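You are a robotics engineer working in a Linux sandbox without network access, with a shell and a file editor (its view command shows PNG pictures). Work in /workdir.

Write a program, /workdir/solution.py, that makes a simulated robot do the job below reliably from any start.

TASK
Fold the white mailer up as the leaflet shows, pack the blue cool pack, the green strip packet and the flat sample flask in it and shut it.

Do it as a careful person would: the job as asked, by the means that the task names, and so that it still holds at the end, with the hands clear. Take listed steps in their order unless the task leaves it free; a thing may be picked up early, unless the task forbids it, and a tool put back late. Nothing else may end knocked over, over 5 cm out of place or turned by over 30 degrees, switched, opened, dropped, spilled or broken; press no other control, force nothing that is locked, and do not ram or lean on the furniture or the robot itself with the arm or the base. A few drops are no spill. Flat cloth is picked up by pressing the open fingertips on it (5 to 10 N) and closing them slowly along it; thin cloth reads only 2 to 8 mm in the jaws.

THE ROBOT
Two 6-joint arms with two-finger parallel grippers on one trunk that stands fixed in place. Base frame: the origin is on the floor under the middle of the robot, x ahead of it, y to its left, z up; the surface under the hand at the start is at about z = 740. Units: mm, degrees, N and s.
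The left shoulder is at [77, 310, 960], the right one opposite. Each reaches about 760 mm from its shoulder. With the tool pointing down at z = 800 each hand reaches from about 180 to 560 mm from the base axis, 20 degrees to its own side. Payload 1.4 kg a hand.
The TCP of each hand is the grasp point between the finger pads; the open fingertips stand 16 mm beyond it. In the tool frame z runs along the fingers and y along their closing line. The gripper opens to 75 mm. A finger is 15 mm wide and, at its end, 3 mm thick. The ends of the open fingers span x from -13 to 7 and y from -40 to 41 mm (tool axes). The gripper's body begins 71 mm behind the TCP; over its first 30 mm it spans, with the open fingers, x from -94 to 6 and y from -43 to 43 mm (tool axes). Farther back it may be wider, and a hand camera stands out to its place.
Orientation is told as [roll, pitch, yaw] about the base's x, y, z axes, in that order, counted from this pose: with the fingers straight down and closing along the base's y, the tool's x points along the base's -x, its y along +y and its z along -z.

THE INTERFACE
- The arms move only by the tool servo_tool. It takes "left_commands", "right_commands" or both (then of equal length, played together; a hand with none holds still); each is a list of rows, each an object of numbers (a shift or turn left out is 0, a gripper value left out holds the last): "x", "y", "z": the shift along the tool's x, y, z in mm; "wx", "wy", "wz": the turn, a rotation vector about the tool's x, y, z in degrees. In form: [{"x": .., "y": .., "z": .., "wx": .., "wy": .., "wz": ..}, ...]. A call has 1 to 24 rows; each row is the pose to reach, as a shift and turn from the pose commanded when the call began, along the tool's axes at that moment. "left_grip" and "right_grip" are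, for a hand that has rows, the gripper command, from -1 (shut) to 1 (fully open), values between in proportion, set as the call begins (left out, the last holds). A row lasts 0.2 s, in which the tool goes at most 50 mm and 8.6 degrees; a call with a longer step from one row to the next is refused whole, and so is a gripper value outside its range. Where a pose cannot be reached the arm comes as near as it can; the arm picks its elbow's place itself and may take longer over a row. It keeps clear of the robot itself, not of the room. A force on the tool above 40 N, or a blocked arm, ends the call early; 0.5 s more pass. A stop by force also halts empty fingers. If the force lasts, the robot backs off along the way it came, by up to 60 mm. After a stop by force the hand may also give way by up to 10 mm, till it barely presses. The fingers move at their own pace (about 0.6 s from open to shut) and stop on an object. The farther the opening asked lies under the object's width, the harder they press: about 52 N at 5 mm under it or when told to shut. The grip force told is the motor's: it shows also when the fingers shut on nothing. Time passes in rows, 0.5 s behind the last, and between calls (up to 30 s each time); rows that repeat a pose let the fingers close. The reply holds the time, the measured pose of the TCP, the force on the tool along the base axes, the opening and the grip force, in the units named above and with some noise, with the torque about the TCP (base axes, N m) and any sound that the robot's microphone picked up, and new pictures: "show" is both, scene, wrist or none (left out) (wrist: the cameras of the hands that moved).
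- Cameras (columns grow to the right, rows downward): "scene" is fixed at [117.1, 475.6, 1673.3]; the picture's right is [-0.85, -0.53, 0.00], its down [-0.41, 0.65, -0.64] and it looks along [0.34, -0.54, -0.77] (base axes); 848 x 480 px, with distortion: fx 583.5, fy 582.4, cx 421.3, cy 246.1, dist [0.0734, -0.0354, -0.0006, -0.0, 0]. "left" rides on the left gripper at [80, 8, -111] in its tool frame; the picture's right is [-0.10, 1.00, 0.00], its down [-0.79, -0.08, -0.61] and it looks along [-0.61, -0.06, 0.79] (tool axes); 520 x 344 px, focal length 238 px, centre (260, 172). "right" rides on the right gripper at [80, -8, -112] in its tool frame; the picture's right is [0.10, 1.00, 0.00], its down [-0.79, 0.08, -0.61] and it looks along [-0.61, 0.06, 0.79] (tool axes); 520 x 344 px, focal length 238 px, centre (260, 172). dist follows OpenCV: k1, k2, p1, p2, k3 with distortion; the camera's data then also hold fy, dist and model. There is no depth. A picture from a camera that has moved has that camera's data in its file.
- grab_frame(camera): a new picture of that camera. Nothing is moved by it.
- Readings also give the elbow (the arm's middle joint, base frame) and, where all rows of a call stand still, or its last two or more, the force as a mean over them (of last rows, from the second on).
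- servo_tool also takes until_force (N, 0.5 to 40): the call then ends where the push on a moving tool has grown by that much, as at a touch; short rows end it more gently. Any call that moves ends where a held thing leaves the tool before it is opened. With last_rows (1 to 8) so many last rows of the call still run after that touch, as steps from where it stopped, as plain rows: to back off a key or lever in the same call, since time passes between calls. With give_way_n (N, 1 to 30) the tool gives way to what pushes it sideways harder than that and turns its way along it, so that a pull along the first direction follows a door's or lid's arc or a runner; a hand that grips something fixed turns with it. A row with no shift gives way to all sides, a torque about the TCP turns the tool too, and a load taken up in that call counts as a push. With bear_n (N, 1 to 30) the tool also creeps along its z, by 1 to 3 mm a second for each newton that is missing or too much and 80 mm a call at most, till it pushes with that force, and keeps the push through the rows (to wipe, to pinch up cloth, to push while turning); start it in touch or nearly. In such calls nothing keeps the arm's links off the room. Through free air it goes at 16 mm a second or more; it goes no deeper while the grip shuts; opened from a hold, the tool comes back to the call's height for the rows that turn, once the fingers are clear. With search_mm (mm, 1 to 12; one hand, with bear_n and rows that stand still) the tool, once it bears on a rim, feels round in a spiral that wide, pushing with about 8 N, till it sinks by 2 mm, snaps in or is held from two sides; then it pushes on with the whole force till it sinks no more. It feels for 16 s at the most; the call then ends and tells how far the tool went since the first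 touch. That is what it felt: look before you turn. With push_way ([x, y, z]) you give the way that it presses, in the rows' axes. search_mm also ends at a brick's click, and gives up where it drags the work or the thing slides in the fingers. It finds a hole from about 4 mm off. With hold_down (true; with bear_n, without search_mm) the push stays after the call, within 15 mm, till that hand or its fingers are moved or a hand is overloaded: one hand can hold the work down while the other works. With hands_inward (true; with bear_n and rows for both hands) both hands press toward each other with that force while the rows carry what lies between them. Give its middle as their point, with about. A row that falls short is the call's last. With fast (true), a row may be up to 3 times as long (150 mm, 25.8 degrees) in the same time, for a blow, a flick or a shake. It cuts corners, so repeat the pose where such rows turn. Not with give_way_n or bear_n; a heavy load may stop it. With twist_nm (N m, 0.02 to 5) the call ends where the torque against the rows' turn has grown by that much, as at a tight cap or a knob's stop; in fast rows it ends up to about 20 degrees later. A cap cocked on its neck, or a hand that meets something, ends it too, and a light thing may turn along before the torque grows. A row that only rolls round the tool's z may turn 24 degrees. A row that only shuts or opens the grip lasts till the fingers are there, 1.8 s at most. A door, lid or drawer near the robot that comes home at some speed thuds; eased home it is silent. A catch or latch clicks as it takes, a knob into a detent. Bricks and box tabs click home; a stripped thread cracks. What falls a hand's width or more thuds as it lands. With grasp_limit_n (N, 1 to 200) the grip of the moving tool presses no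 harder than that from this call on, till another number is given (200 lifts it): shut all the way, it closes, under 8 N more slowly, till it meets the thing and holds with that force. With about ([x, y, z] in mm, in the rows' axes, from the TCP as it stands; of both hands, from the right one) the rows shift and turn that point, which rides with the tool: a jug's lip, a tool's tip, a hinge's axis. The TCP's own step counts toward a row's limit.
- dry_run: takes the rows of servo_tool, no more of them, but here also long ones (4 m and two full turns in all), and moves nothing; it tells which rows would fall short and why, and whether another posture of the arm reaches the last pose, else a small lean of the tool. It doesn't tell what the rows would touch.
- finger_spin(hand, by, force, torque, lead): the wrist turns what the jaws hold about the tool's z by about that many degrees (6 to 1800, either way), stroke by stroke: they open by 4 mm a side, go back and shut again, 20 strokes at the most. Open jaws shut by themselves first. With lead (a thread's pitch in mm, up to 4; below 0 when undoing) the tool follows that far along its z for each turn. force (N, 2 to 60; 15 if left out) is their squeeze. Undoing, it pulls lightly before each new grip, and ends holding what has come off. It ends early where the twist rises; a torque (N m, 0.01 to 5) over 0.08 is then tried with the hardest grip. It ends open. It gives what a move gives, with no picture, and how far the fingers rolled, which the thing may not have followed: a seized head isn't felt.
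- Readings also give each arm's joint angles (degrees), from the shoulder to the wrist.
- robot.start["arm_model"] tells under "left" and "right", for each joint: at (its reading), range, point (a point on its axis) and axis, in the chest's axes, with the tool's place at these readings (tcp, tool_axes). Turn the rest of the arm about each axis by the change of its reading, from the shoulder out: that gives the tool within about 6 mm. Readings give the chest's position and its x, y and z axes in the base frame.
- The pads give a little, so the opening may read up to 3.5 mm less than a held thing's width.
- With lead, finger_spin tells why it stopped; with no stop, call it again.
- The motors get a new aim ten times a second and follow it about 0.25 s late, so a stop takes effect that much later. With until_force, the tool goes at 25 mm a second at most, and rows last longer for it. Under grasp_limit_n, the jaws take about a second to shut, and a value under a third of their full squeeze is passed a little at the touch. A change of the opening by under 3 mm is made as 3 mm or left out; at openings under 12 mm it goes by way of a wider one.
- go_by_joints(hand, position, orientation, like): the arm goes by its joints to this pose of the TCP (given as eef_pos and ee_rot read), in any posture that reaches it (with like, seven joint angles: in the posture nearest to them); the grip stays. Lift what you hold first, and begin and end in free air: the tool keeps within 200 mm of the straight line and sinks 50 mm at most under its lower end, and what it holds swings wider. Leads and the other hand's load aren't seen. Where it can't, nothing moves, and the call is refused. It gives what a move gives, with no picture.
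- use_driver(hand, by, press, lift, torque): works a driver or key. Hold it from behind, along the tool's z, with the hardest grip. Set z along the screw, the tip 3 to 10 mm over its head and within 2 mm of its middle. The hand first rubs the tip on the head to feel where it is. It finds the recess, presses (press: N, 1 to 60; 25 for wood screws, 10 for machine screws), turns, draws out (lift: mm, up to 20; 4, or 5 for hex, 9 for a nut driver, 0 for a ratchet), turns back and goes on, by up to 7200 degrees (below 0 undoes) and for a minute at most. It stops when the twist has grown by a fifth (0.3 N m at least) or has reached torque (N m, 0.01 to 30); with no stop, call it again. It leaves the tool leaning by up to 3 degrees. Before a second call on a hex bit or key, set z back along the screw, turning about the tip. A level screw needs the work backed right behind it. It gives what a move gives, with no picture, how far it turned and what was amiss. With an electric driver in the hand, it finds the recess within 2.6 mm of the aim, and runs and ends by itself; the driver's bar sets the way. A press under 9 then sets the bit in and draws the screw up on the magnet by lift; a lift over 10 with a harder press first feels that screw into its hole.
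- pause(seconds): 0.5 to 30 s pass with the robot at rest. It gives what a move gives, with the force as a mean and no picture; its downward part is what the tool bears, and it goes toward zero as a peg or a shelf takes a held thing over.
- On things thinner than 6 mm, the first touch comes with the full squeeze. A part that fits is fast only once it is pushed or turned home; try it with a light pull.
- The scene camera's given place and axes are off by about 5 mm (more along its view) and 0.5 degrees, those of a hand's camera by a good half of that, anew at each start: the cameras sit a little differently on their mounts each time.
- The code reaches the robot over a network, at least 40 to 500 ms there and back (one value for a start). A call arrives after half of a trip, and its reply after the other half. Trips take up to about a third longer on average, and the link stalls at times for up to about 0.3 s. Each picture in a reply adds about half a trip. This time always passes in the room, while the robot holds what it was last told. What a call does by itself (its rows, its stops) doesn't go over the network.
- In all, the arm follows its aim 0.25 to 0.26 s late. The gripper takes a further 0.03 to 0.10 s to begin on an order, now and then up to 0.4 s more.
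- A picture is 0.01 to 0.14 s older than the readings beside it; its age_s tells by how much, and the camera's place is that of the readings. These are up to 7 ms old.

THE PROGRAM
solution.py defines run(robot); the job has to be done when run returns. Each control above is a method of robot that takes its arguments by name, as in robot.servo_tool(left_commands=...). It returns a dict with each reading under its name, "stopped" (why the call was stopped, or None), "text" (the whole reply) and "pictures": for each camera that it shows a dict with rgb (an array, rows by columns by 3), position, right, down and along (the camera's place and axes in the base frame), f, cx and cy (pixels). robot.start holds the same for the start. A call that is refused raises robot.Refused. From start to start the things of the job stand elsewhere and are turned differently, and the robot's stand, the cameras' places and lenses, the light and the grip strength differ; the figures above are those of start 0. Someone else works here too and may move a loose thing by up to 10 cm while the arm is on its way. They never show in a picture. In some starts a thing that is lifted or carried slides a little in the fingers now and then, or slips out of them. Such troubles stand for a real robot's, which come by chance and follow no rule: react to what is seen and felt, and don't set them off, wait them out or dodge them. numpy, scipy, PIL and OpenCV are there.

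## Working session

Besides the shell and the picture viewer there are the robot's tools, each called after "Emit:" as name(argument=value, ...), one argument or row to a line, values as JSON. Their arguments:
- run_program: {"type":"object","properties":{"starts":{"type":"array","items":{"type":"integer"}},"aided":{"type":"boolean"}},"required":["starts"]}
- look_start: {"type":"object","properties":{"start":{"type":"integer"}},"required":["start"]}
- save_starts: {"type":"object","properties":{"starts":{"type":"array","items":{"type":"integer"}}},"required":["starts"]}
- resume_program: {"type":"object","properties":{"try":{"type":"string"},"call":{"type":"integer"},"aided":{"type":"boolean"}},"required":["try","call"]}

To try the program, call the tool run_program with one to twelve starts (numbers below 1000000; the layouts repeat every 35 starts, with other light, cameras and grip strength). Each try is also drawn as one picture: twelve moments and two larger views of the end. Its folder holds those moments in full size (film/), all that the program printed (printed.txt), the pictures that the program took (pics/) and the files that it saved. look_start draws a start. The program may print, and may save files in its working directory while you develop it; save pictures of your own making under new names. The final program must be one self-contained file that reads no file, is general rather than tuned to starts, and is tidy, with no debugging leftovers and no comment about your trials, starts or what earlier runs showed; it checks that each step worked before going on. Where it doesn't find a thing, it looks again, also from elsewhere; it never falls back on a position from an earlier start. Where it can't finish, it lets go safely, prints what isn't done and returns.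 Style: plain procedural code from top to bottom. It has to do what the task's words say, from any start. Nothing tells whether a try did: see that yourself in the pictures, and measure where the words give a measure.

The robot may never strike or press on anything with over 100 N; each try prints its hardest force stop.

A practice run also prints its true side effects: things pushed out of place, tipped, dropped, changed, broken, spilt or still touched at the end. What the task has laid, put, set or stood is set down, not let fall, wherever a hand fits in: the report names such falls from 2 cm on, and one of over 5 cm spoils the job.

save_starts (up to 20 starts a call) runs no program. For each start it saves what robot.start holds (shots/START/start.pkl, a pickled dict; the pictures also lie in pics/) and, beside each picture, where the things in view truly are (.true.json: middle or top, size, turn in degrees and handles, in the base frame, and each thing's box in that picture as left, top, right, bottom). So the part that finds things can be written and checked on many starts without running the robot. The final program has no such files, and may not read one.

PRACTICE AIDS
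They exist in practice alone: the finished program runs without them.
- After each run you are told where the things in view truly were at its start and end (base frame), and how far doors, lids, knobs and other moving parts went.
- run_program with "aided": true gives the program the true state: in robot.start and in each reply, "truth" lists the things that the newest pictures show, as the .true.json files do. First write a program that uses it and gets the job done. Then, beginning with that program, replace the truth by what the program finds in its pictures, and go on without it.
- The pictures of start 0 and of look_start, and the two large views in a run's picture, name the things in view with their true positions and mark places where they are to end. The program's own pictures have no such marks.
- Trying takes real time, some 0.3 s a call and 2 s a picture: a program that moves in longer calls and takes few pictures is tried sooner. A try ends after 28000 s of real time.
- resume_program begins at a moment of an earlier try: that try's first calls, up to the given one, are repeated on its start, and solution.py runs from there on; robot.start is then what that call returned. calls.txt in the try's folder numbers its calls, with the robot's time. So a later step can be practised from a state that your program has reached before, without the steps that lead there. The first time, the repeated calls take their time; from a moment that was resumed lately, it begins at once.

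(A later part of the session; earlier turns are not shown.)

```bash
cd /workdir/dev && ls && wc -l main.py harness.py dry.py && sed -n 1,420p main.py
```

```text
__pycache__
blank.py
build.py
calib.py
cam.py
common.py
dry.py
ed.py
ex.py
fit.py
g15.py
geo.py
harness.py
harness_old.py
lg.py
lib.py
main.py
main_old.py
maps.py
mo.py
mont.py
old
srch.py
tr.py
z.png
z2.png
 1368 main.py
  148 harness.py
   80 dry.py
 1596 total
"""Fold the white mailer, pack the cool pack, the strip packet and the flask in it, and shut it."""
import re
from collections import namedtuple
from types import SimpleNamespace

import cv2
import numpy as np
from scipy.spatial.transform import Rotation

TABLE = 740.0
LEFT, RIGHT = -1, 1
NAME = {LEFT: "left", RIGHT: "right"}
S = SimpleNamespace()


class Failed(Exception):
    pass


# ---------------------------------------------------------------- geometry

def vec(*v):
    return np.array(v, float)


def unit(v):
    v = np.array(v, float)
    return v / np.linalg.norm(v)


def sin(a):
    return np.sin(np.radians(a))


def cos(a):
    return np.cos(np.radians(a))


def atan(y, x):
    return np.degrees(np.arctan2(y, x))


def wrap(a):
    return (a + 180) % 360 - 180


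def turn(v):
    """Rotation matrix of a rotation vector in degrees."""
    return cv2.Rodrigues(np.radians(np.array(v, float)))[0]


def turn_of(R):
    return np.degrees(Rotation.from_matrix(R).as_rotvec())


def rx(a):
    return turn((a, 0, 0))


def ry(a):
    return turn((0, a, 0))


def rz(a):
    return turn((0, 0, a))


def attitude(along, camera):
    """Tool axes with the fingers pointing along one direction and the camera's side facing another."""
    z = unit(along)
    x = unit(vec(*camera) - z * (z @ vec(*camera)))
    return np.c_[x, np.cross(z, x), z]


def leaning(heading, lean, roll=0):
    """Fingers that point down and by `lean` toward `heading`; with no roll the camera trails."""
    return rz(heading) @ ry(-lean) @ rz(roll) @ DOWN


DOWN = np.diag([-1.0, 1.0, -1.0])

# ---------------------------------------------------------------- the arms

LOW = vec(-148, -88, 2, -88, 2, -118)
HIGH = vec(173, 118, 175, 88, 178, 118)
STIFFNESS = vec(60, 68, 60, 12, 11.3, 9)  # N m per radian
FRICTION = vec(.3, .5, .5, .4, .4, .3)  # degrees by which a joint trails its command
FLANGE = np.array([[0, 0, 1.0], [0, 1, 0], [-1, 0, 0]])
TIP = vec(0, 0, 16)
HAND_CORNERS = np.array([(x, y * s, z) for s in (1, -1) for x, y, z in (
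    (104, 22, -104), (104, 22, -138), (70, 22, -104), (8, 43, -60), (8, 43, -101), (-94, 43, -50), (-94, 43, -101),
    (-44, 32, -190), (-12, 0, -190))], float)


def shoulder(hand):
    return vec(60, -300 * hand, 960)


def chain(hand, q):
    """The tool's place and axes, and a point and the axis of each joint."""
    R = rz(hand * q[0])
    p0 = shoulder(hand)
    p1 = p0 + R @ vec(20, 0, 0)
    axes = [vec(0, 0, hand)] + [R[:, 1]] * 3
    R = R @ ry(q[1])
    p2 = p1 + R @ vec(0, 0, 264)
    R = R @ ry(q[2] - 90)
    p3 = p2 + R @ vec(245, 0, 60)
    R = R @ ry(q[3])
    p4 = p3 + R @ vec(74, 0, 0)
    axes.append(-hand * R[:, 2])
    R = R @ rz(-hand * (q[4] - 90))
    axes.append(hand * R[:, 0])
    R = R @ rx(hand * q[5])
    return p4 + R @ vec(166.3, 0, -44), R @ FLANGE, np.array([p0, p1, p2, p3, p4, p4]), np.array(axes)


def joints(hand, p, R):
    """Joint angles for a tool pose, and how many degrees they keep from their limits."""
    w = p - R @ vec(44, 0, 166.3) - shoulder(hand)
    azimuth = atan(w[1], w[0])
    M = rz(-azimuth) @ R @ FLANGE.T
    swing = np.degrees(np.arcsin(np.clip(M[1, 0], -1, 1)))
    pitch = wrap(atan(-M[2, 0], M[0, 0]) - 90) + 90
    N = (ry(pitch) @ rz(swing)).T @ M
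    u, v = np.hypot(w[0], w[1]) - 20 - 74 * cos(pitch), w[2] + 74 * sin(pitch)
    span, upper, fore = np.hypot(u, v), 264, np.hypot(245, 60)
    bend = np.degrees(np.arccos(np.clip((span ** 2 - upper ** 2 - fore ** 2) / (2 * upper * fore), -1, 1)))
    lift = atan(u, v) - atan(fore * sin(bend), upper + fore * cos(bend))
    elbow = bend + atan(60, 245)
    q = vec(hand * azimuth, lift, elbow, pitch - lift - elbow + 90, 90 - hand * swing, hand * atan(N[2, 1], N[1, 1]))
    return q, min((q - LOW).min(), (HIGH - q).min(), (upper + fore - span) / 2)


def read_pose(hand):
    R = Rotation.from_euler("xyz", S.reply[NAME[hand] + "_ee_rot"], degrees=True).as_matrix() @ DOWN
    return vec(*S.reply[NAME[hand] + "_eef_pos"]), R


def read_joints(hand):
    return joints(hand, *read_pose(hand))[0]


def joint_error(hand):
    """True minus read joint angles: the joints' offsets and the first joint's play."""
    return S.offset[hand] + vec(S.play[hand] * S.slack[hand], 0, 0, 0, 0, 0)


def true_pose(hand):
    return chain(hand, read_joints(hand) + joint_error(hand))[:2]


def width(hand):
    return S.reply[NAME[hand] + "_width"]


# A waypoint: where a point of the tool is to be, the tool's axes, the force that it is to exert,
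# that point in tool axes, and the longest step of a row on the way there.
Way = namedtuple("Way", "at R force point step")


def way(at, R, force=(0, 0, 0), point=TIP, step=45):
    return Way(vec(*at), R, vec(*force), vec(*point), step)


def box_way(at, R, force=(0, 0, 0), point=TIP, step=45):
    """The same, given in the mailer's frame."""
    M = rz(S.box[2])
    return way(from_box(at), M @ R, M @ vec(*force), point, step)


def raised(w, height, step=45):
    return w._replace(at=w.at + (0, 0, height), force=np.zeros(3), step=step)


def backed(w, by, step=45):
    return w._replace(at=w.at - w.R[:, 2] * by, force=np.zeros(3), step=step)


def shifted(w, *by):
    return w._replace(at=w.at + rz(S.box[2]) @ vec(*by), force=np.zeros(3))


def pushing(w, *force):
    return w._replace(force=rz(S.box[2]) @ vec(*force))


def landing(w, height=60):
    """From above down to a waypoint, whose force comes only after the touch."""
    return [raised(w, height, 70), raised(w, 10, 30), raised(w, -1, 12), w._replace(step=20)]


def pad_of(R, heading, opening):
    """The tip of the finger whose pad faces a heading."""
    return vec(0, -opening / 2 * np.sign(R[:, 1] @ (cos(heading), sin(heading), 0)), 16)


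def from_box(at):
    return vec(S.box[0], S.box[1], TABLE) + rz(S.box[2]) @ vec(*at)


def to_box(at):
    return rz(-S.box[2]) @ (at - vec(S.box[0], S.box[1], TABLE))


def point_now(hand, point=TIP):
    p, R = true_pose(hand)
    return p + R @ vec(*point)


def way_joints(hand, w):
    """Joint angles for a waypoint, and how well they keep from their limits and the hand from the trunk."""
    p = w.at - w.R @ w.point
    q, margin = joints(hand, p, w.R)
    corners = HAND_CORNERS @ w.R.T + p
    from_trunk = np.maximum(corners[:, 0] - 160, np.abs(corners[:, 2] - 821) - 41).min()
    return q, min(margin, from_trunk / 3)


def reachable(hand, ways, margin=3):
    return all(way_joints(hand, w)[1] > margin for w in ways)


def heading_from_shoulder(hand, at):
    return atan(at[1] - shoulder(hand)[1], at[0] - shoulder(hand)[0])


def felt_force(hand):
    """The force that a hand exerts, judged by how far the soft arm stays behind its aim."""
    w = S.aim[hand]
    points, axes = chain(hand, read_joints(hand) + joint_error(hand))[2:]
    levers = np.cross(axes, (w.at - points) / 1000)
    softness = 1000 * levers.T @ (levers / STIFFNESS[:, None])
    return w.force + np.linalg.solve(softness + np.eye(3) * .5, w.at - point_now(hand, w.point))


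def between(a, b, n):
    start = a.at + a.R @ (b.point - a.point)
    spin = turn_of(a.R.T @ b.R)
    return [Way(start + (b.at - start) * t, a.R @ turn(spin * t), a.force + (b.force - a.force) * t, b.point, b.step)
            for t in np.arange(1, n + 1) / n]


def rows_between(a, b):
    far = np.linalg.norm(b.at - a.at - a.R @ (b.point - a.point)) + 3 * np.linalg.norm(b.force - a.force)
    spin = np.linalg.norm(turn_of(a.R.T @ b.R))
    return between(a, b, max(1, int(np.ceil(max(far / b.step, spin / (15 if b.step >= 30 else 8)) - .01))))


def command_for(hand, w):
    """The pose to command so that the soft, rubbing, miscalibrated arm gets to a waypoint with its force."""
    q = way_joints(hand, w)[0]
    points, axes = chain(hand, q)[2:]
    give = np.degrees(np.cross(axes, (w.at - points) / 1000) @ w.force / STIFFNESS)
    S.drift[hand] = np.clip(S.drift[hand] + (q - S.last_joints[hand]) / .4, -1, 1)
    S.last_joints[hand] = q
    S.slack[hand] = np.clip(-S.drift[hand][0] - give[0] / .15, -1, 1)
    q = q + give + FRICTION * S.drift[hand] - joint_error(hand)
    if w.force.any():
        q[2] = max(q[2], 20)
    return chain(hand, np.clip(q, np.maximum(LOW + 1, (-200, -200, 18, -200, -200, -200)), HIGH - 1))[:2]


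def servo(paths, grips, options):
    """Plays up to 24 commanded poses for each hand."""
    call = dict(options)
    for hand, path in paths.items():
        p0, R0 = S.command[hand]
        rows = []
        for p, R in path:
            if np.linalg.norm(p - S.command[hand][0]) > 48 or np.linalg.norm(turn_of(S.command[hand][1].T @ R)) > 8.4:
                call["fast"] = True
            rows.append(dict(zip(("x", "y", "z", "wx", "wy", "wz"), map(float, (*R0.T @ (p - p0), *turn_of(R0.T @ R))))))
            S.command[hand] = p, R
        call[NAME[hand] + "_commands"] = rows
        if hand in grips:
            call[NAME[hand] + "_grip"] = float(np.clip(grips[hand] / 37.5 - 1, -1, 1))
    S.reply = S.robot.servo_tool(**call)
    S.heard += S.reply["text"]
    return S.reply["stopped"] or ("out of reach" if "out of reach" in S.reply["text"] else "")


def move(ways, grips=None, dwell=0, loaded=False, **options):
    """Takes each hand through its waypoints, all hands together; grips are openings in mm.
    Card that gives way in the jaws stops the robot as a lost load does: unless loaded, the move then goes on."""
    grips, paths = grips or {}, {}
    for hand, hand_ways in ways.items():
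        paths[hand] = [S.command[hand]]
        for w in hand_ways:
            paths[hand] += [command_for(hand, row) for row in rows_between(S.aim[hand], w)]
            S.aim[hand] = w
    for hand in grips:
        paths.setdefault(hand, [S.command[hand]])
    count = max(2, max(len(path) for path in paths.values()) + dwell)
    first, stops = 1, 0
    while first < count:
        rows = range(first, min(first + 24, count))
        stop = servo({hand: [path[min(k, len(path) - 1)] for k in rows] for hand, path in paths.items()}, grips, options)
        if not stop:
            first += 24
        elif "left the tool" in stop and not loaded and stops < 4:
            stops += 1
            first = max(0, first + int(re.search(r"row (\d+)", stop + " row 1").group(1)) - 2)
            for hand in NAME:
                paths.setdefault(hand, [S.command[hand]])
                S.command[hand] = read_pose(hand)
        else:
            for hand in NAME:
                take_pose_as_aim(hand)
            raise Failed(stop)


def take_pose_as_aim(hand):
    S.command[hand] = read_pose(hand)
    S.last_joints[hand] = read_joints(hand) + joint_error(hand)
    S.aim[hand] = way(point_now(hand), true_pose(hand)[1])


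def begin(robot):
    S.robot, S.reply, S.heard = robot, robot.start, ""
    S.offset = {hand: np.zeros(6) for hand in NAME}
    S.drift = {hand: np.zeros(6) for hand in NAME}
    S.play = {hand: .3 for hand in NAME}
    S.slack = {hand: 0.0 for hand in NAME}
    S.command, S.aim, S.last_joints, S.holds, S.items = {}, {}, {}, {}, {}
    S.folds = {name: 0.0 for name in PANELS if name != "base"}
    S.tone = {hand: unit((15, 11, 7)) for hand in NAME}
    S.mount = {hand: told_mount(hand, robot.start["pictures"][NAME[hand]]) for hand in NAME}
    S.box = vec(420, 0, 0)
    S.doubt = np.diag(vec(300, 300, 180, *[1, 1, 1.5, 2.5, 2.5, 2.5, .3] * 2) ** 2)
    for hand in NAME:
        take_pose_as_aim(hand)


# ---------------------------------------------------------------- the mailer
# Its frame: the origin under the middle of the base, x to its right, y toward the lid.

CARD = 2.6
Panel = namedtuple("Panel", "parent hinge axis outline")


def mirrored(half):
    return np.array(half + [(-x, y) for x, y in half[::-1] if x], float)


PANELS = {
    "base": Panel(None, (0, 0), (1, 0), mirrored([(98.2, 54), (98.2, -54)])),
    "front": Panel("base", (0, -54), (-1, 0), mirrored([(96, -54), (96, -117), (10, -117), (7, -110), (0, -107)])),
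    "back": Panel("base", (0, 54), (1, 0), mirrored([(96, 117), (96, 54)])),
    "lid": Panel("back", (0, 117), (1, 0), mirrored([(88.4, 221.5), (88.4, 117)])),
    "flap": Panel("lid", (0, 221.5), (1, 0),
                  mirrored([(62, 277.5), (70, 276), (77, 271.5), (81.5, 265), (83, 257), (83, 221.5)])),
}
for side in NAME:
    ear = np.array([(95, 114.5), (120, 113), (144, 99), (144, 60), (141, 57), (95, 57)])
    for name, parent, x, outline in (
            ("front ear", "front", 95, ear[::-1] * (1, -1)),
            ("back ear", "back", 95, ear),
            ("outer", "base", 98.2, [(98.2, 55.3), (162, 55.3), (162, -55.3), (98.2, -55.3)]),
            ("top", ("outer", side), 161.2, [(161.2, 52), (168.2, 52), (168.2, -52), (161.2, -52)]),
            ("inner", ("top", side), 168.2, [(168.2, 51.8), (227.5, 49), (227.5, -49), (168.2, -51.8)]),
            ("wing", "lid", 87, [(87, 215.8), (140.5, 196), (140.5, 164), (132, 151), (122, 139), (110, 128.5),
                                 (98, 121.5), (87, 119)])):
        PANELS[name, side] = Panel(parent, (side * x, 0), (0, -side), (np.array(outline) * (side, 1))[::side])


def panel_frames(folds):
    """For each panel, the turn and shift that take a point of the flat blank to its folded place."""
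    frames = {"base": (np.eye(3), np.zeros(3))}
    for name, panel in PANELS.items():
        if panel.parent:
            R, p = frames[panel.parent]
            hinge, fold = vec(*panel.hinge, CARD / 2), turn(vec(*panel.axis, 0) * folds.get(name, 0))
            frames[name] = R @ fold, p + R @ (hinge - fold @ hinge)
    return frames


def on_panel(name, x, y, folds, above=0):
    R, p = panel_frames(folds)[name]
    return R @ vec(x, y, CARD / 2 + above) + p


def lineage(name):
    return [name] + lineage(PANELS[name].parent) if name else []


def rim_samples(outline, step=6):
    """Points along an outline and its direction there."""
    samples = []
    for a, b in zip(outline, np.roll(outline, -1, 0)):
        n = int(np.linalg.norm(b - a) / step + .3)
        samples += [(*(a + (b - a) * (k + .5) / n), *unit(b - a)) for k in range(n)]
    return np.array(samples)


RIMS = {name: rim_samples(panel.outline) for name, panel in PANELS.items()}
BLANK = np.array([(x, y, 0) for rim in RIMS.values() for x, y in rim[::3, :2]])

# ---------------------------------------------------------------- pictures

# `contrast` is each pixel's distance from the table's colour, `table` marks the pixels that have that colour.
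Shot = namedtuple("Shot", "hand joints slack opening f centre rgb contrast table")
FINGER_EDGE = np.array([(6, .1, 16), (6, 1.8, 16), (6.8, 5.6, -11.6), (6.8, 22.8, -51.5)])


def shot_of(hand, picture):
    rgb = cv2.GaussianBlur(picture["rgb"].astype(np.float32), (0, 0), .7)
    r, g, b = rgb.transpose(2, 0, 1)
    brown = (r > 1.45 * b) & (r > 1.12 * g) & (r < 1.75 * g) & (g > 1.1 * b) & (r > 45)
    if brown.sum() > 3000:
        S.tone[hand] = unit(np.median(rgb[brown], 0))
    contrast = np.linalg.norm(np.cross(rgb, S.tone[hand]), axis=2).astype(np.float32)
    table = (contrast < .13 * np.linalg.norm(rgb, axis=2)) & (r > 35)
    return Shot(hand, read_joints(hand), S.slack[hand], width(hand), picture["f"], vec(picture["cx"], picture["cy"]),
                rgb, contrast, table)


def snap(hand):
    return shot_of(hand, S.robot.grab_frame(camera=NAME[hand])["pictures"][NAME[hand]])
```

```bash
cd /workdir/dev && sed -n 420,900p main.py
```

```text
def told_mount(hand, picture):
    p, R = read_pose(hand)
    u, _, v = np.linalg.svd(np.c_[picture["right"], picture["down"], picture["along"]])
    return R.T @ (picture["position"] - p), R.T @ u @ v


def shot_chain(shot):
    play = vec(S.play[shot.hand] * shot.slack, 0, 0, 0, 0, 0)
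    return chain(shot.hand, shot.joints + S.offset[shot.hand] + play)


def camera_of(shot):
    p, R = shot_chain(shot)[:2]
    place, axes = S.mount[shot.hand]
    return p + R @ place, R @ axes


def project(shot, camera, points):
    seen = (points - camera[0]) @ camera[1]
    return shot.centre + shot.f * seen[..., :2] / np.maximum(seen[..., 2:], 5)


def sample(image, uv):
    return cv2.remap(image, uv[..., 0].astype(np.float32), uv[..., 1].astype(np.float32), cv2.INTER_LINEAR)


def robust_step(J, misses, scale, information, so_far):
    """A Gauss-Newton step that discounts outliers, and the information that the measurements add."""
    step = np.zeros(J.shape[1])
    for _ in range(6):
        weights = 1 / (1 + ((misses - J @ step) / scale) ** 2) ** 2
        gained = J.T @ (J * weights[:, None])
        step = np.linalg.solve(gained + information, J.T @ (weights * misses) - information @ so_far)
    return step, gained


def find_mount(shot):
    """Corrects the camera's place on the hand from the outline of the open fingers against the white card."""
    grey = shot.rgb.mean(2)
    place, axes = S.mount[shot.hand]
    edge = FINGER_EDGE + (0, shot.opening / 2, 0)
    stretches = [(a * (1, s, 1), b * (1, s, 1), s, n)
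                 for s in (1, -1) for a, b, n in zip(edge, edge[1:], (6, 12, 16))]
    points = np.array([a + (b - a) * (k + 2) / (n + 3) for a, b, s, n in stretches for k in range(n)])
    along = np.array([unit(b - a) * s for a, b, s, n in stretches for k in range(n)])
    tips = np.array([(6, s * (shot.opening / 2 + .9), 16) for s in (1, -1)])
    found = []
    for u, v in project(shot, (place, axes), tips).astype(int):
        patch = grey[v - 14:v + 22, u - 14:u + 15]
        labels = cv2.connectedComponents((patch < np.percentile(patch, (10, 90)).mean()).astype(np.uint8))[1]
        if np.percentile(patch[0], 20) < 2 * np.percentile(patch, 5) or not labels[-1].any():
            return None
        rows, columns = np.nonzero(labels == np.bincount(labels[-1][labels[-1] > 0]).argmax())
        found.append((u - 14 + columns[rows <= rows.min() + 1].mean(), v - 14.5 + rows.min()))

    def slopes(at, shift):
        return np.stack([project(shot, (place + shift + e * .01, axes), at) - project(shot, (place + shift, axes), at)
                         for e in np.eye(3)], -1) / .01

    shift = np.zeros(3)
    for _ in range(3):
        misses = (found - project(shot, (place + shift, axes), tips)).ravel()
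        shift += robust_step(slopes(tips, shift).reshape(4, 3), misses, 100, np.eye(3) * .02, shift)[0]
    coarse = shift.copy()
    for reach in (5, 3, 2):
        uv = project(shot, (place + shift, axes), points)
        normal = normals(project(shot, (place + shift, axes), points + along * .1) - uv)
        offsets = np.arange(-reach - .5, reach + .51, .25)
        values = sample(grey, uv[:, None] + normal[:, None] * offsets[:, None])
        rise = np.maximum(values[:, 4:] - values[:, :-4], 0)
        peak = np.maximum(rise - .6 * rise.max(1, keepdims=True), 0) + 1e-9
        clear = rise.max(1) > 8
        J = np.einsum("nij,ni->nj", slopes(points, shift), normal)
        shift += robust_step(J[clear], (peak @ offsets[2:-2] / peak.sum(1))[clear], 1, np.eye(3) * .05, shift - coarse)[0]
    return shift + (1, 0, -2.5) if np.linalg.norm(shift) < 12 else None


def normals(directions):
    return np.c_[directions[:, 1], -directions[:, 0]] / (np.linalg.norm(directions, axis=1)[:, None] + 1e-9)


def find_edges(shot, uv, normal, reach):
    """How far along each outward normal a thing gives way to the table, and whether it does."""
    offsets = np.arange(-reach - 3, reach + 3.01, .5)
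    lines = uv[:, None] + normal[:, None] * offsets[:, None]
    contrast, table = sample(shot.contrast, lines), sample(shot.table.astype(np.float32), lines)
    drop = (contrast[:, 5:-7] - contrast[:, 7:-5]) * (contrast[:, 1:-11] > 30) * (table[:, 12:] > .5)
    n, k = np.arange(len(uv)), np.argmax(drop * np.exp(-.5 * (offsets[6:-6] / reach) ** 2), 1)
    k = np.clip(k, 1, drop.shape[1] - 2)
    before, at, after = drop[n, k - 1], drop[n, k], drop[n, k + 1]
    fine = np.clip((before - after) / (2 * (before - 2 * at + after) - 1e-6), -1, 1)
    return offsets[6:-6][k] + fine / 2, at > 7


def placed_panels(box, folds, eye):
    """Each panel's axes, and the place of its origin on the face that is turned to the eye."""
    M, placed = rz(box[2]), {}
    for name, (R, p) in panel_frames(folds).items():
        R, p = M @ R, M @ p + (box[0], box[1], TABLE)
        placed[name] = R, p + R[:, 2] * CARD * (R[:, 2] @ (eye - p) > 0)
    return placed


def silhouette(polygons, shape):
    mask = np.zeros(shape, np.uint8)
    for polygon in polygons:
        cv2.fillPoly(mask, [np.round(np.clip(polygon, -4000, 4000) * 8).astype(np.int32)], 1, shift=3)
    return mask


def outlines(placed):
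    return [PANELS[name].outline @ R[:, :2].T + p for name, (R, p) in placed.items()]


def mailer_rim(shot, camera, folds):
    """The points of the mailer's silhouette in a picture: place, pixel, outward normal and panel."""
    placed = placed_panels(S.box, folds, camera[0])
    names = [name for name in placed for _ in RIMS[name]]
    points = np.concatenate([RIMS[name][:, :2] @ R[:, :2].T + p for name, (R, p) in placed.items()])
    along = np.concatenate([RIMS[name][:, 2:] @ R[:, :2].T for name, (R, p) in placed.items()])
    uv = project(shot, camera, points)
    normal = normals(project(shot, camera, points + along) - uv)
    covered = silhouette([project(shot, camera, o) for o in outlines(placed)], shot.table.shape).astype(np.float32)
    ahead, behind = (sample(covered, uv[:, None] + normal[:, None] * vec(2, 3.5, 5)[:, None] * s) for s in (1, -1))
    normal[ahead[:, 0] > behind[:, 0]] *= -1
    keep = (np.minimum(ahead.max(1), behind.max(1)) < .3) & (np.abs(ahead[:, 0] - behind[:, 0]) > .6)
    keep &= (np.abs(uv - shot.centre) < shot.centre - 3).all(1) & ((points - camera[0]) @ camera[1][:, 2] > 40)
    return points[keep], uv[keep], normal[keep], [name for name, kept in zip(names, keep) if kept]


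def state_of(hand):
    """Where a hand's six joint offsets and its play lie in the estimated state, after the mailer's x, y and yaw."""
    return np.arange(7) + (3 if hand == LEFT else 10)


def fit_mailer(shot, loose=None, reaches=(10, 7, 5, 3, 2), guess=None):
    """Fits the mailer's outline to a picture: a Kalman update of its pose, of the arm's errors and of
    the loose folds (name: doubt in degrees). A guess is the pose at which the mailer seems to lie.
    Returns how many points of the outline were found."""
    hand, loose = shot.hand, loose or {}
    information = np.diag(1 / vec(*np.ones(17), 1.2, 1.2, 1.2, .4, .4, .4, *loose.values()) ** 2)
    information[:17, :17] = np.linalg.inv(S.doubt)
    so_far, found, targets = np.zeros(len(information)), 0, None
    if guess is not None:
        targets = project(shot, camera_of(shot), BLANK @ rz(guess[2]).T + (guess[0], guess[1], TABLE))
        near = (np.abs(targets - shot.centre) < shot.centre).all(1)
        flat, targets = BLANK[near], targets[near]
    for reach in (0, 0, 0) * (guess is not None) + tuple(reaches):
        p, R, pivots, axes = shot_chain(shot)
        tip, (eye, lens) = p + R @ TIP, camera_of(shot)
        camera = tip + turn(so_far[20:23]) @ (eye - tip) + so_far[17:20], turn(so_far[20:23]) @ lens
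        if reach:
            points, uv, normal, names = mailer_rim(shot, camera, S.folds)
            if len(points) < 10:
                return 0
            misses, clear = find_edges(shot, uv, normal, reach)
        else:
            points = np.tile(flat @ rz(S.box[2]).T + from_box((0, 0, 0)), (2, 1))
            normal, names = np.repeat(np.eye(2), len(flat), 0), ["base"] * len(points)
            misses = ((np.tile(targets, (2, 1)) - project(shot, camera, points)) * normal).sum(1)
            clear = np.ones(len(points), bool)
        here = project(shot, camera, points)
        slope = np.stack([((project(shot, camera, points + e * .1) - here) * normal).sum(1) / .1 for e in np.eye(3)], 1)

        def swing(axis, pivot):
            return np.radians(np.cross(points - pivot, slope) @ axis)

        J = np.zeros((len(points), len(so_far)))
        J[:, :3] = np.c_[slope[:, :2], swing(vec(0, 0, 1), from_box((0, 0, 0)))]
        J[:, state_of(hand)] = -np.c_[np.transpose([swing(*joint) for joint in zip(axes, pivots)]),
                                      swing(axes[0], pivots[0]) * shot.slack]
        J[:, 17:23] = -np.c_[slope, np.transpose([swing(e, tip) for e in np.eye(3)])]
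        placed = placed_panels(S.box, S.folds, eye)
        for k, name in enumerate(loose):
            R, p = placed[name]
            rides = [name in lineage(n) for n in names]
            J[:, 23 + k] = swing(R[:, :2] @ PANELS[name].axis, p + R[:, :2] @ PANELS[name].hinge) * rides
        step, gained = robust_step(J[clear], misses[clear], max(reach / 3, .8) if reach else 1000, information, so_far)
        found = int((clear & (np.abs(misses - J @ step) < 1.2)).sum())
        so_far += step
        S.box = S.box + step[:3]
        for h in NAME:
            S.offset[h], S.play[h] = S.offset[h] + step[state_of(h)[:6]], S.play[h] + step[state_of(h)[6]]
        for k, name in enumerate(loose):
            S.folds[name] += step[23 + k]
    S.doubt = np.linalg.inv(information + gained)[:17, :17]
    return found


def doubt_mailer(shift, yaw):
    """Notes that the mailer may have moved."""
    S.doubt[:3, :3] += np.diag(vec(shift, shift, yaw) ** 2)


def from_above(shot, image, middle, half, cell, height=0.0):
    """A picture redrawn as a square map of the table: rows along x, columns along y."""
    steps = np.arange(-half, half + 1) * cell
    grid = np.stack(np.broadcast_arrays(middle[0] + steps[:, None], middle[1] + steps, TABLE + height), -1)
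    return sample(image.astype(np.float32), project(shot, camera_of(shot), grid))


def search(shot, shapes, middle, size, reach, cell):
    """Slides shapes (lists of polygons round the origin) over the table near `middle`, to where one best matches
    a gap in the table's colour. Returns the score (1 at best), that shape's index and its place."""
    eye, half, spare = camera_of(shot)[0] - (middle[0], middle[1], TABLE), int(size / cell), int(reach / cell)
    table = from_above(shot, shot.table, middle, half + spare, cell)
    matches = []
    for k, polygons in enumerate(shapes):
        shadows = [(eye + (p - eye) * eye[2] / np.maximum(eye[2] - p[:, 2:], 20))[:, :2] for p in polygons]
        shape = silhouette([shadow[:, ::-1] / cell + half for shadow in shadows], (2 * half + 1,) * 2)
        blurred = cv2.GaussianBlur(shape.astype(np.float32), (0, 0), 3)
        pattern = np.where(shape, -.1 - 2 * (1 - blurred), 2 * blurred).astype(np.float32)
        _, score, _, (column, row) = cv2.minMaxLoc(cv2.matchTemplate(table, pattern, cv2.TM_CCORR))
        matches.append((score / (pattern[pattern > 0].sum() + 1), k, middle[:2] + (vec(row, column) - spare) * cell))
    return max(matches, key=lambda match: match[0])


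def search_mailer(shot, reach, spin, spin_step):
    """The score and pose of the mailer's best match within a reach and a turn from its expected pose."""
    yaws, eye = S.box[2] + np.arange(-spin, spin + 1, spin_step), camera_of(shot)[0] - from_box((0, 0, 0))
    shapes = [[outline - (0, 0, TABLE) for outline in outlines(placed_panels((0, 0, yaw), S.folds, eye + (0, 0, TABLE)))]
              for yaw in yaws]
    score, k, place = search(shot, shapes, S.box, 340, reach, 4)
    return score, vec(*place, wrap(yaws[k]))


# ---------------------------------------------------------------- looking about

def home(hand):
    return way((290, -290 * hand, TABLE + 190), DOWN, step=70)


def view_way(hand, target, R, distance, slant=18):
    """Puts the hand's camera at a distance from a target, which it sees at a slant from the fingers' direction."""
    eye = target - R @ vec(-sin(slant), 0, cos(slant)) * distance
    return way(eye + R @ (TIP - S.mount[hand][0]), R, step=70)


def lookout(hand):
    """Where a hand waits, above its side of the mailer and with all of it in view."""
    return view_way(hand, vec(np.clip(S.box[0], 380, 450), -65 * hand, TABLE + 60), leaning(75 * hand, 18), 330)


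def overhead(hand, w):
    """The waypoint between the lookout and a place beside the mailer."""
    tip = w.at + w.R @ (TIP - w.point)
    return way((tip[0], tip[1], max(tip[2], TABLE + 170)), w.R @ turn(turn_of(w.R.T @ lookout(hand).R) / 2), step=70)


def approach(hand, *ways):
    return [overhead(hand, ways[0]), ways[0]._replace(step=70), *ways[1:]]


def departure(hand, *ways):
    return [*ways, overhead(hand, (S.aim[hand], *ways)[-1]), lookout(hand)]


def loose_folds():
    """The folds whose angles a picture has to tell, and how doubtful they are."""
    doubts = {"lid": 6} if S.folds["back"] > 30 else {}
    for name in ("flap",) if S.folds["inner", LEFT] else ("front", "back"):
        if S.folds[name]:
            doubts[name] = 8
    return doubts


def locate(*hands):
    """Finds the mailer anew from the lookouts of these hands."""
    if any(np.linalg.norm(S.aim[hand].at - lookout(hand).at) > 25 for hand in hands):
        move({hand: [lookout(hand)] for hand in hands}, dwell=1)
    for hand in hands:
        shot = snap(hand)
        score, pose = search_mailer(shot, 30, 9, 3)
        if score < .6:
            score, pose = search_mailer(shot, 140, 40, 4)
        if hand == hands[0]:
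            doubt_mailer(6 + np.linalg.norm((pose - S.box)[:2]), 2 + abs(wrap(pose[2] - S.box[2])))
        if score < .3 or fit_mailer(shot, loose_folds(), guess=pose) < 40:
            raise Failed("the mailer was not seen")


def calibration_shots(hand):
    """Views the flat blank from several postures, which tells the arm's errors and the camera's place."""
    middle = from_box((0, 10, 0))
    heading = heading_from_shoulder(hand, middle)
    shots = []
    for lean, roll, distance, slant in ((5, 0, 300, 18), (15, -70, 280, 18), (35, 0, 260, 18), (15, 70, 280, 18),
                                        (5, 0, 205, 38), (10, 30 * hand, 205, 38)):
        views = [view_way(hand, middle, leaning(heading, lean + more, roll), distance, slant) for more in range(0, 40, 5)]
        views = [w for w in views if reachable(hand, [w]) and w.at[2] > TABLE + 35]
        if views:
            move({hand: views[:1]}, {hand: 75}, dwell=1)
            shots.append(snap(hand))
    shifts = [shift for shift in map(find_mount, shots) if shift is not None]
    if shifts:
        S.mount[hand] = S.mount[hand][0] + np.median(shifts, 0), S.mount[hand][1]
    return shots


MAP_X, MAP_Y = np.arange(-200, 1301, 5), np.arange(-750, 751, 5)


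def map_table(shots):
    """Notes the table's front edge, how far back it is clear, and each place's distance from its bounds."""
    free = sum(from_above(shot, shot.table, (550, 0), 150, 5) for shot in shots) > .5
    blank = [(outline[:, :2] - (MAP_X[0], MAP_Y[0]))[:, ::-1] / 5
             for outline in outlines(placed_panels(S.box, {}, vec(0, 0, 0)))]
    hidden = (~free & (silhouette(blank, free.shape) == 0)).astype(np.uint8)
    disc = cv2.getStructuringElement(cv2.MORPH_ELLIPSE, (19, 19))
    blocked = (hidden & cv2.dilate(cv2.erode(hidden, disc), disc, iterations=2)) > 0
    S.back = MAP_X[np.argmax(blocked & (MAP_X > 540)[:, None], 0)]
    S.edge = np.percentile(MAP_X[np.argmax(~blocked, 0)][np.abs(MAP_Y) < 400], 60)
    S.room = cv2.distanceTransform((~blocked).astype(np.uint8), cv2.DIST_L2, 5) * 5


def survey():
    """Finds the blank, calibrates the arms on it, and maps the table."""
    shots = [snap(hand) for hand in NAME]
    _, pose, shot = max(((*search_mailer(shot, 240, 180, 6), shot) for shot in shots), key=lambda match: match[0])
    S.box = pose
    if fit_mailer(shot) < 70:
        raise Failed("the mailer was not seen")
    for hand in NAME:
        move({-hand: [home(-hand)]})
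        for shot in calibration_shots(hand):
            fit_mailer(shot, guess=search_mailer(shot, 40, 9, 3)[1])
            shots.append(shot)
    move({hand: [home(hand)] for hand in NAME}, dwell=1)
    map_table(shots + [snap(hand) for hand in NAME])


# ---------------------------------------------------------------- the things to pack

SIZE = {"cool pack": (95, 52, 17), "strip packet": (80, 40, 17), "flask": (86, 42, 20)}


def colour_of(name, shot):
    r, g, b = shot.rgb.transpose(2, 0, 1)
    return {"cool pack": (b > 1.5 * r) & (b > 1.1 * g) & (b > 60),
            "strip packet": (g > 1.35 * r) & (g > 1.2 * b) & (g > 30),
            "flask": (r > 2.1 * g) & (r > 2.1 * b) & (r > 70)}[name]


def spot(name, shot, middle, reach):
    """Looks for a thing near `middle`, by its colour and then its silhouette; notes its pose if it is there."""
    foot = np.array([(1, 1, 0), (1, -1, 0), (-1, -1, 0), (-1, 1, 0)]) * SIZE[name] / 2
    top = foot + (0, 0, SIZE[name][2])
    faces = [foot, top] + [np.array([foot[k - 1], foot[k], top[k], top[k - 1]]) for k in range(4)]
    yaws = np.arange(-90, 90, 4)
    shapes = [[face @ rz(yaw).T for face in faces] for yaw in yaws]
    coloured = from_above(shot, colour_of(name, shot), middle, reach // 3, 3, 12) > .5
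    _, _, blobs, centres = cv2.connectedComponentsWithStats(cv2.dilate(coloured.astype(np.uint8), np.ones((9, 9))))
    matches = [search(shot, shapes, middle[:2] + (centre[::-1] - reach // 3) * 3, 110, 50, 2)
               for area, centre in zip(blobs[1:, 4], centres[1:]) if 130 < area < 2500]
    score, k, place = max(matches, key=lambda match: match[0], default=(0, 0, None))
    if score > .5:
        S.items[name] = vec(*place, yaws[k])
    return score > .5


def find_item(name, first):
    """Looks over the table for a thing, from one view after another."""
    for hand in (first, -first):
        for x, y, height, heading in ((330, 290, 230, 0), (230, 370, 230, 10), (420, 240, 250, -20), (330, 330, 250, 45)):
            w = way((x, -y * hand, TABLE + height), leaning(-heading * hand, (x - 230) / 8), step=70)
            move({hand: [w]}, {hand: 75}, dwell=1)
            if spot(name, snap(hand), vec(500, -250 * hand), 390):
                return
    raise Failed(f"the {name} was not seen")


def hand_for(name):
    return LEFT if S.items[name][1] > 0 else RIGHT


def grasp_way(pose, lean):
    return way((pose[0], pose[1], TABLE + 4), leaning(pose[2], lean), step=25)


def find_grasp(name):
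    """The waypoint and lean of the most upright grasp across a thing, or None where it lies too far away."""
    for lean in range(10, 31, 5):
        for flip in (0, 180):
            w = grasp_way(S.items[name] + (0, 0, flip), lean)
            if reachable(hand_for(name), [w, backed(w, 85), raised(w, 35)], 5):
                return w, lean
    return None


def drag_way(hand, at, force=(0, 0, 0)):
    """A fingertip pressed on a thing's top."""
    lean = np.interp(np.linalg.norm((at - shoulder(hand))[:2]), (400, 720), (15, 58))
    return way(at, leaning(heading_from_shoulder(hand, at), lean, 90 * hand), force, step=30)


def pick_up(name):
    """Takes a thing across its middle, after dragging it nearer if need be. Returns the hand and its lean."""
    for _ in range(7):
        hand, expected, grasp = hand_for(name), S.items[name], find_grasp(name)
        top = vec(expected[0], expected[1], TABLE + SIZE[name][2])
        move({hand: [backed(grasp[0] if grasp else drag_way(hand, top), 85, 70)]}, {hand: 75}, dwell=1)
        if not spot(name, snap(hand), expected, 165):
            find_item(name, hand)
        elif np.linalg.norm((S.items[name] - expected)[:2]) > 25 or hand != hand_for(name):
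            continue
        elif grasp and find_grasp(name):
            w, lean = find_grasp(name)
            move({hand: [backed(w, 85, 70), backed(w, 30), w]})
            move({}, {hand: 0}, grasp_limit_n=10)
            if abs(width(hand) - SIZE[name][1] + 1.5) < 5:
                return hand, lean
            move({hand: [w, w, backed(w, 85)]}, {hand: 75}, grasp_limit_n=200)
        elif not grasp:
            top[:2] = S.items[name][:2]
            inward = vec(*unit(vec(400, -360 * hand) - top[:2]), 0)
            end = top + inward * min(np.linalg.norm(top[:2] - (400, -360 * hand)), 200)
            move({hand: landing(drag_way(hand, top, (0, 0, -4)), 35)}, {hand: 0})
            move({hand: [drag_way(hand, top + (end - top) * t, inward * 3 - (0, 0, 4)) for t in (.1, .4, .7, 1)]})
            move({hand: [raised(S.aim[hand], 0), raised(S.aim[hand], 50)]})
            S.items[name] = vec(end[0], end[1], S.items[name][2])
    raise Failed(f"the {name} could not be picked up")


def set_down(hand, name, ways):
    """Carries a thing through waypoints and lets go of it at the last."""
    move({hand: ways}, loaded=True)
    if width(hand) < SIZE[name][1] - 8:
        raise Failed(f"the {name} slipped out")
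    move({}, {hand: width(hand) + 9}, grasp_limit_n=200)


def parking_pose(name, hand, lean):
    """A place beside the working area, away from the table's bounds, the blank and the other things."""
    def cost(pose):
        others = [np.linalg.norm((other - pose)[:2]) for key, other in S.items.items() if key != name]
        room = S.room[np.searchsorted(MAP_X, pose[0]), np.searchsorted(MAP_Y, pose[1])]
        lacks = vec(70 - room, 120 - min(others, default=120), 345 - np.linalg.norm((S.box - pose)[:2]))
        return np.maximum(lacks, 0) @ (50, 30, 5) + abs(pose[0] - 420) + 2 * abs(abs(pose[1]) - 410)

    poses = sorted((vec(x, -y * hand, 0) for x in range(320, 640, 10) for y in range(380, 540, 10)), key=cost)
    return next(pose for pose in poses if reachable(hand, [grasp_way(pose, lean), backed(grasp_way(pose, lean), 85)], 5))


def find_items():
    for name in SIZE:
        find_item(name, RIGHT if name == "flask" else LEFT)


def clear_away(name):
    """Lays a thing aside, where the mailer will not meet it and a hand can easily fetch it."""
    hand, lean = pick_up(name)
    pose = parking_pose(name, hand, lean)
    w = grasp_way(pose, lean)
    set_down(hand, name, [raised(S.aim[hand], 30), raised(w, 30, 40), raised(w, 1, 20)])
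    S.items[name] = pose
    move({hand: [backed(w, 60), home(hand)]})


def in_box(name, hand, height):
    locate(hand)
    shot = snap(hand)
    return from_above(shot, colour_of(name, shot), S.box, 20, 3, height).sum() > 8


def set_for_packing():
    steady(LEFT, lid_grip, 385, -65, 0)
    let_go(LEFT)


def pack(name):
    """Lays a thing in the box, on top of those before it, with the hand tilted away from the lid."""
    floor = CARD + sum(SIZE[other][2] for other in list(SIZE)[:list(SIZE).index(name)])
    move({-hand_for(name): [home(-hand_for(name))]})
    if in_box(name, hand_for(name), floor + SIZE[name][2]):
        return
    hand, lean = pick_up(name)
    tilt = 8 if hand == LEFT else 17
    R = rx(tilt) @ leaning(90 + 90 * hand, lean)
    w = box_way((0, 5, floor + 5 + SIZE[name][1] / 2 * sin(tilt)), R, step=20)
```

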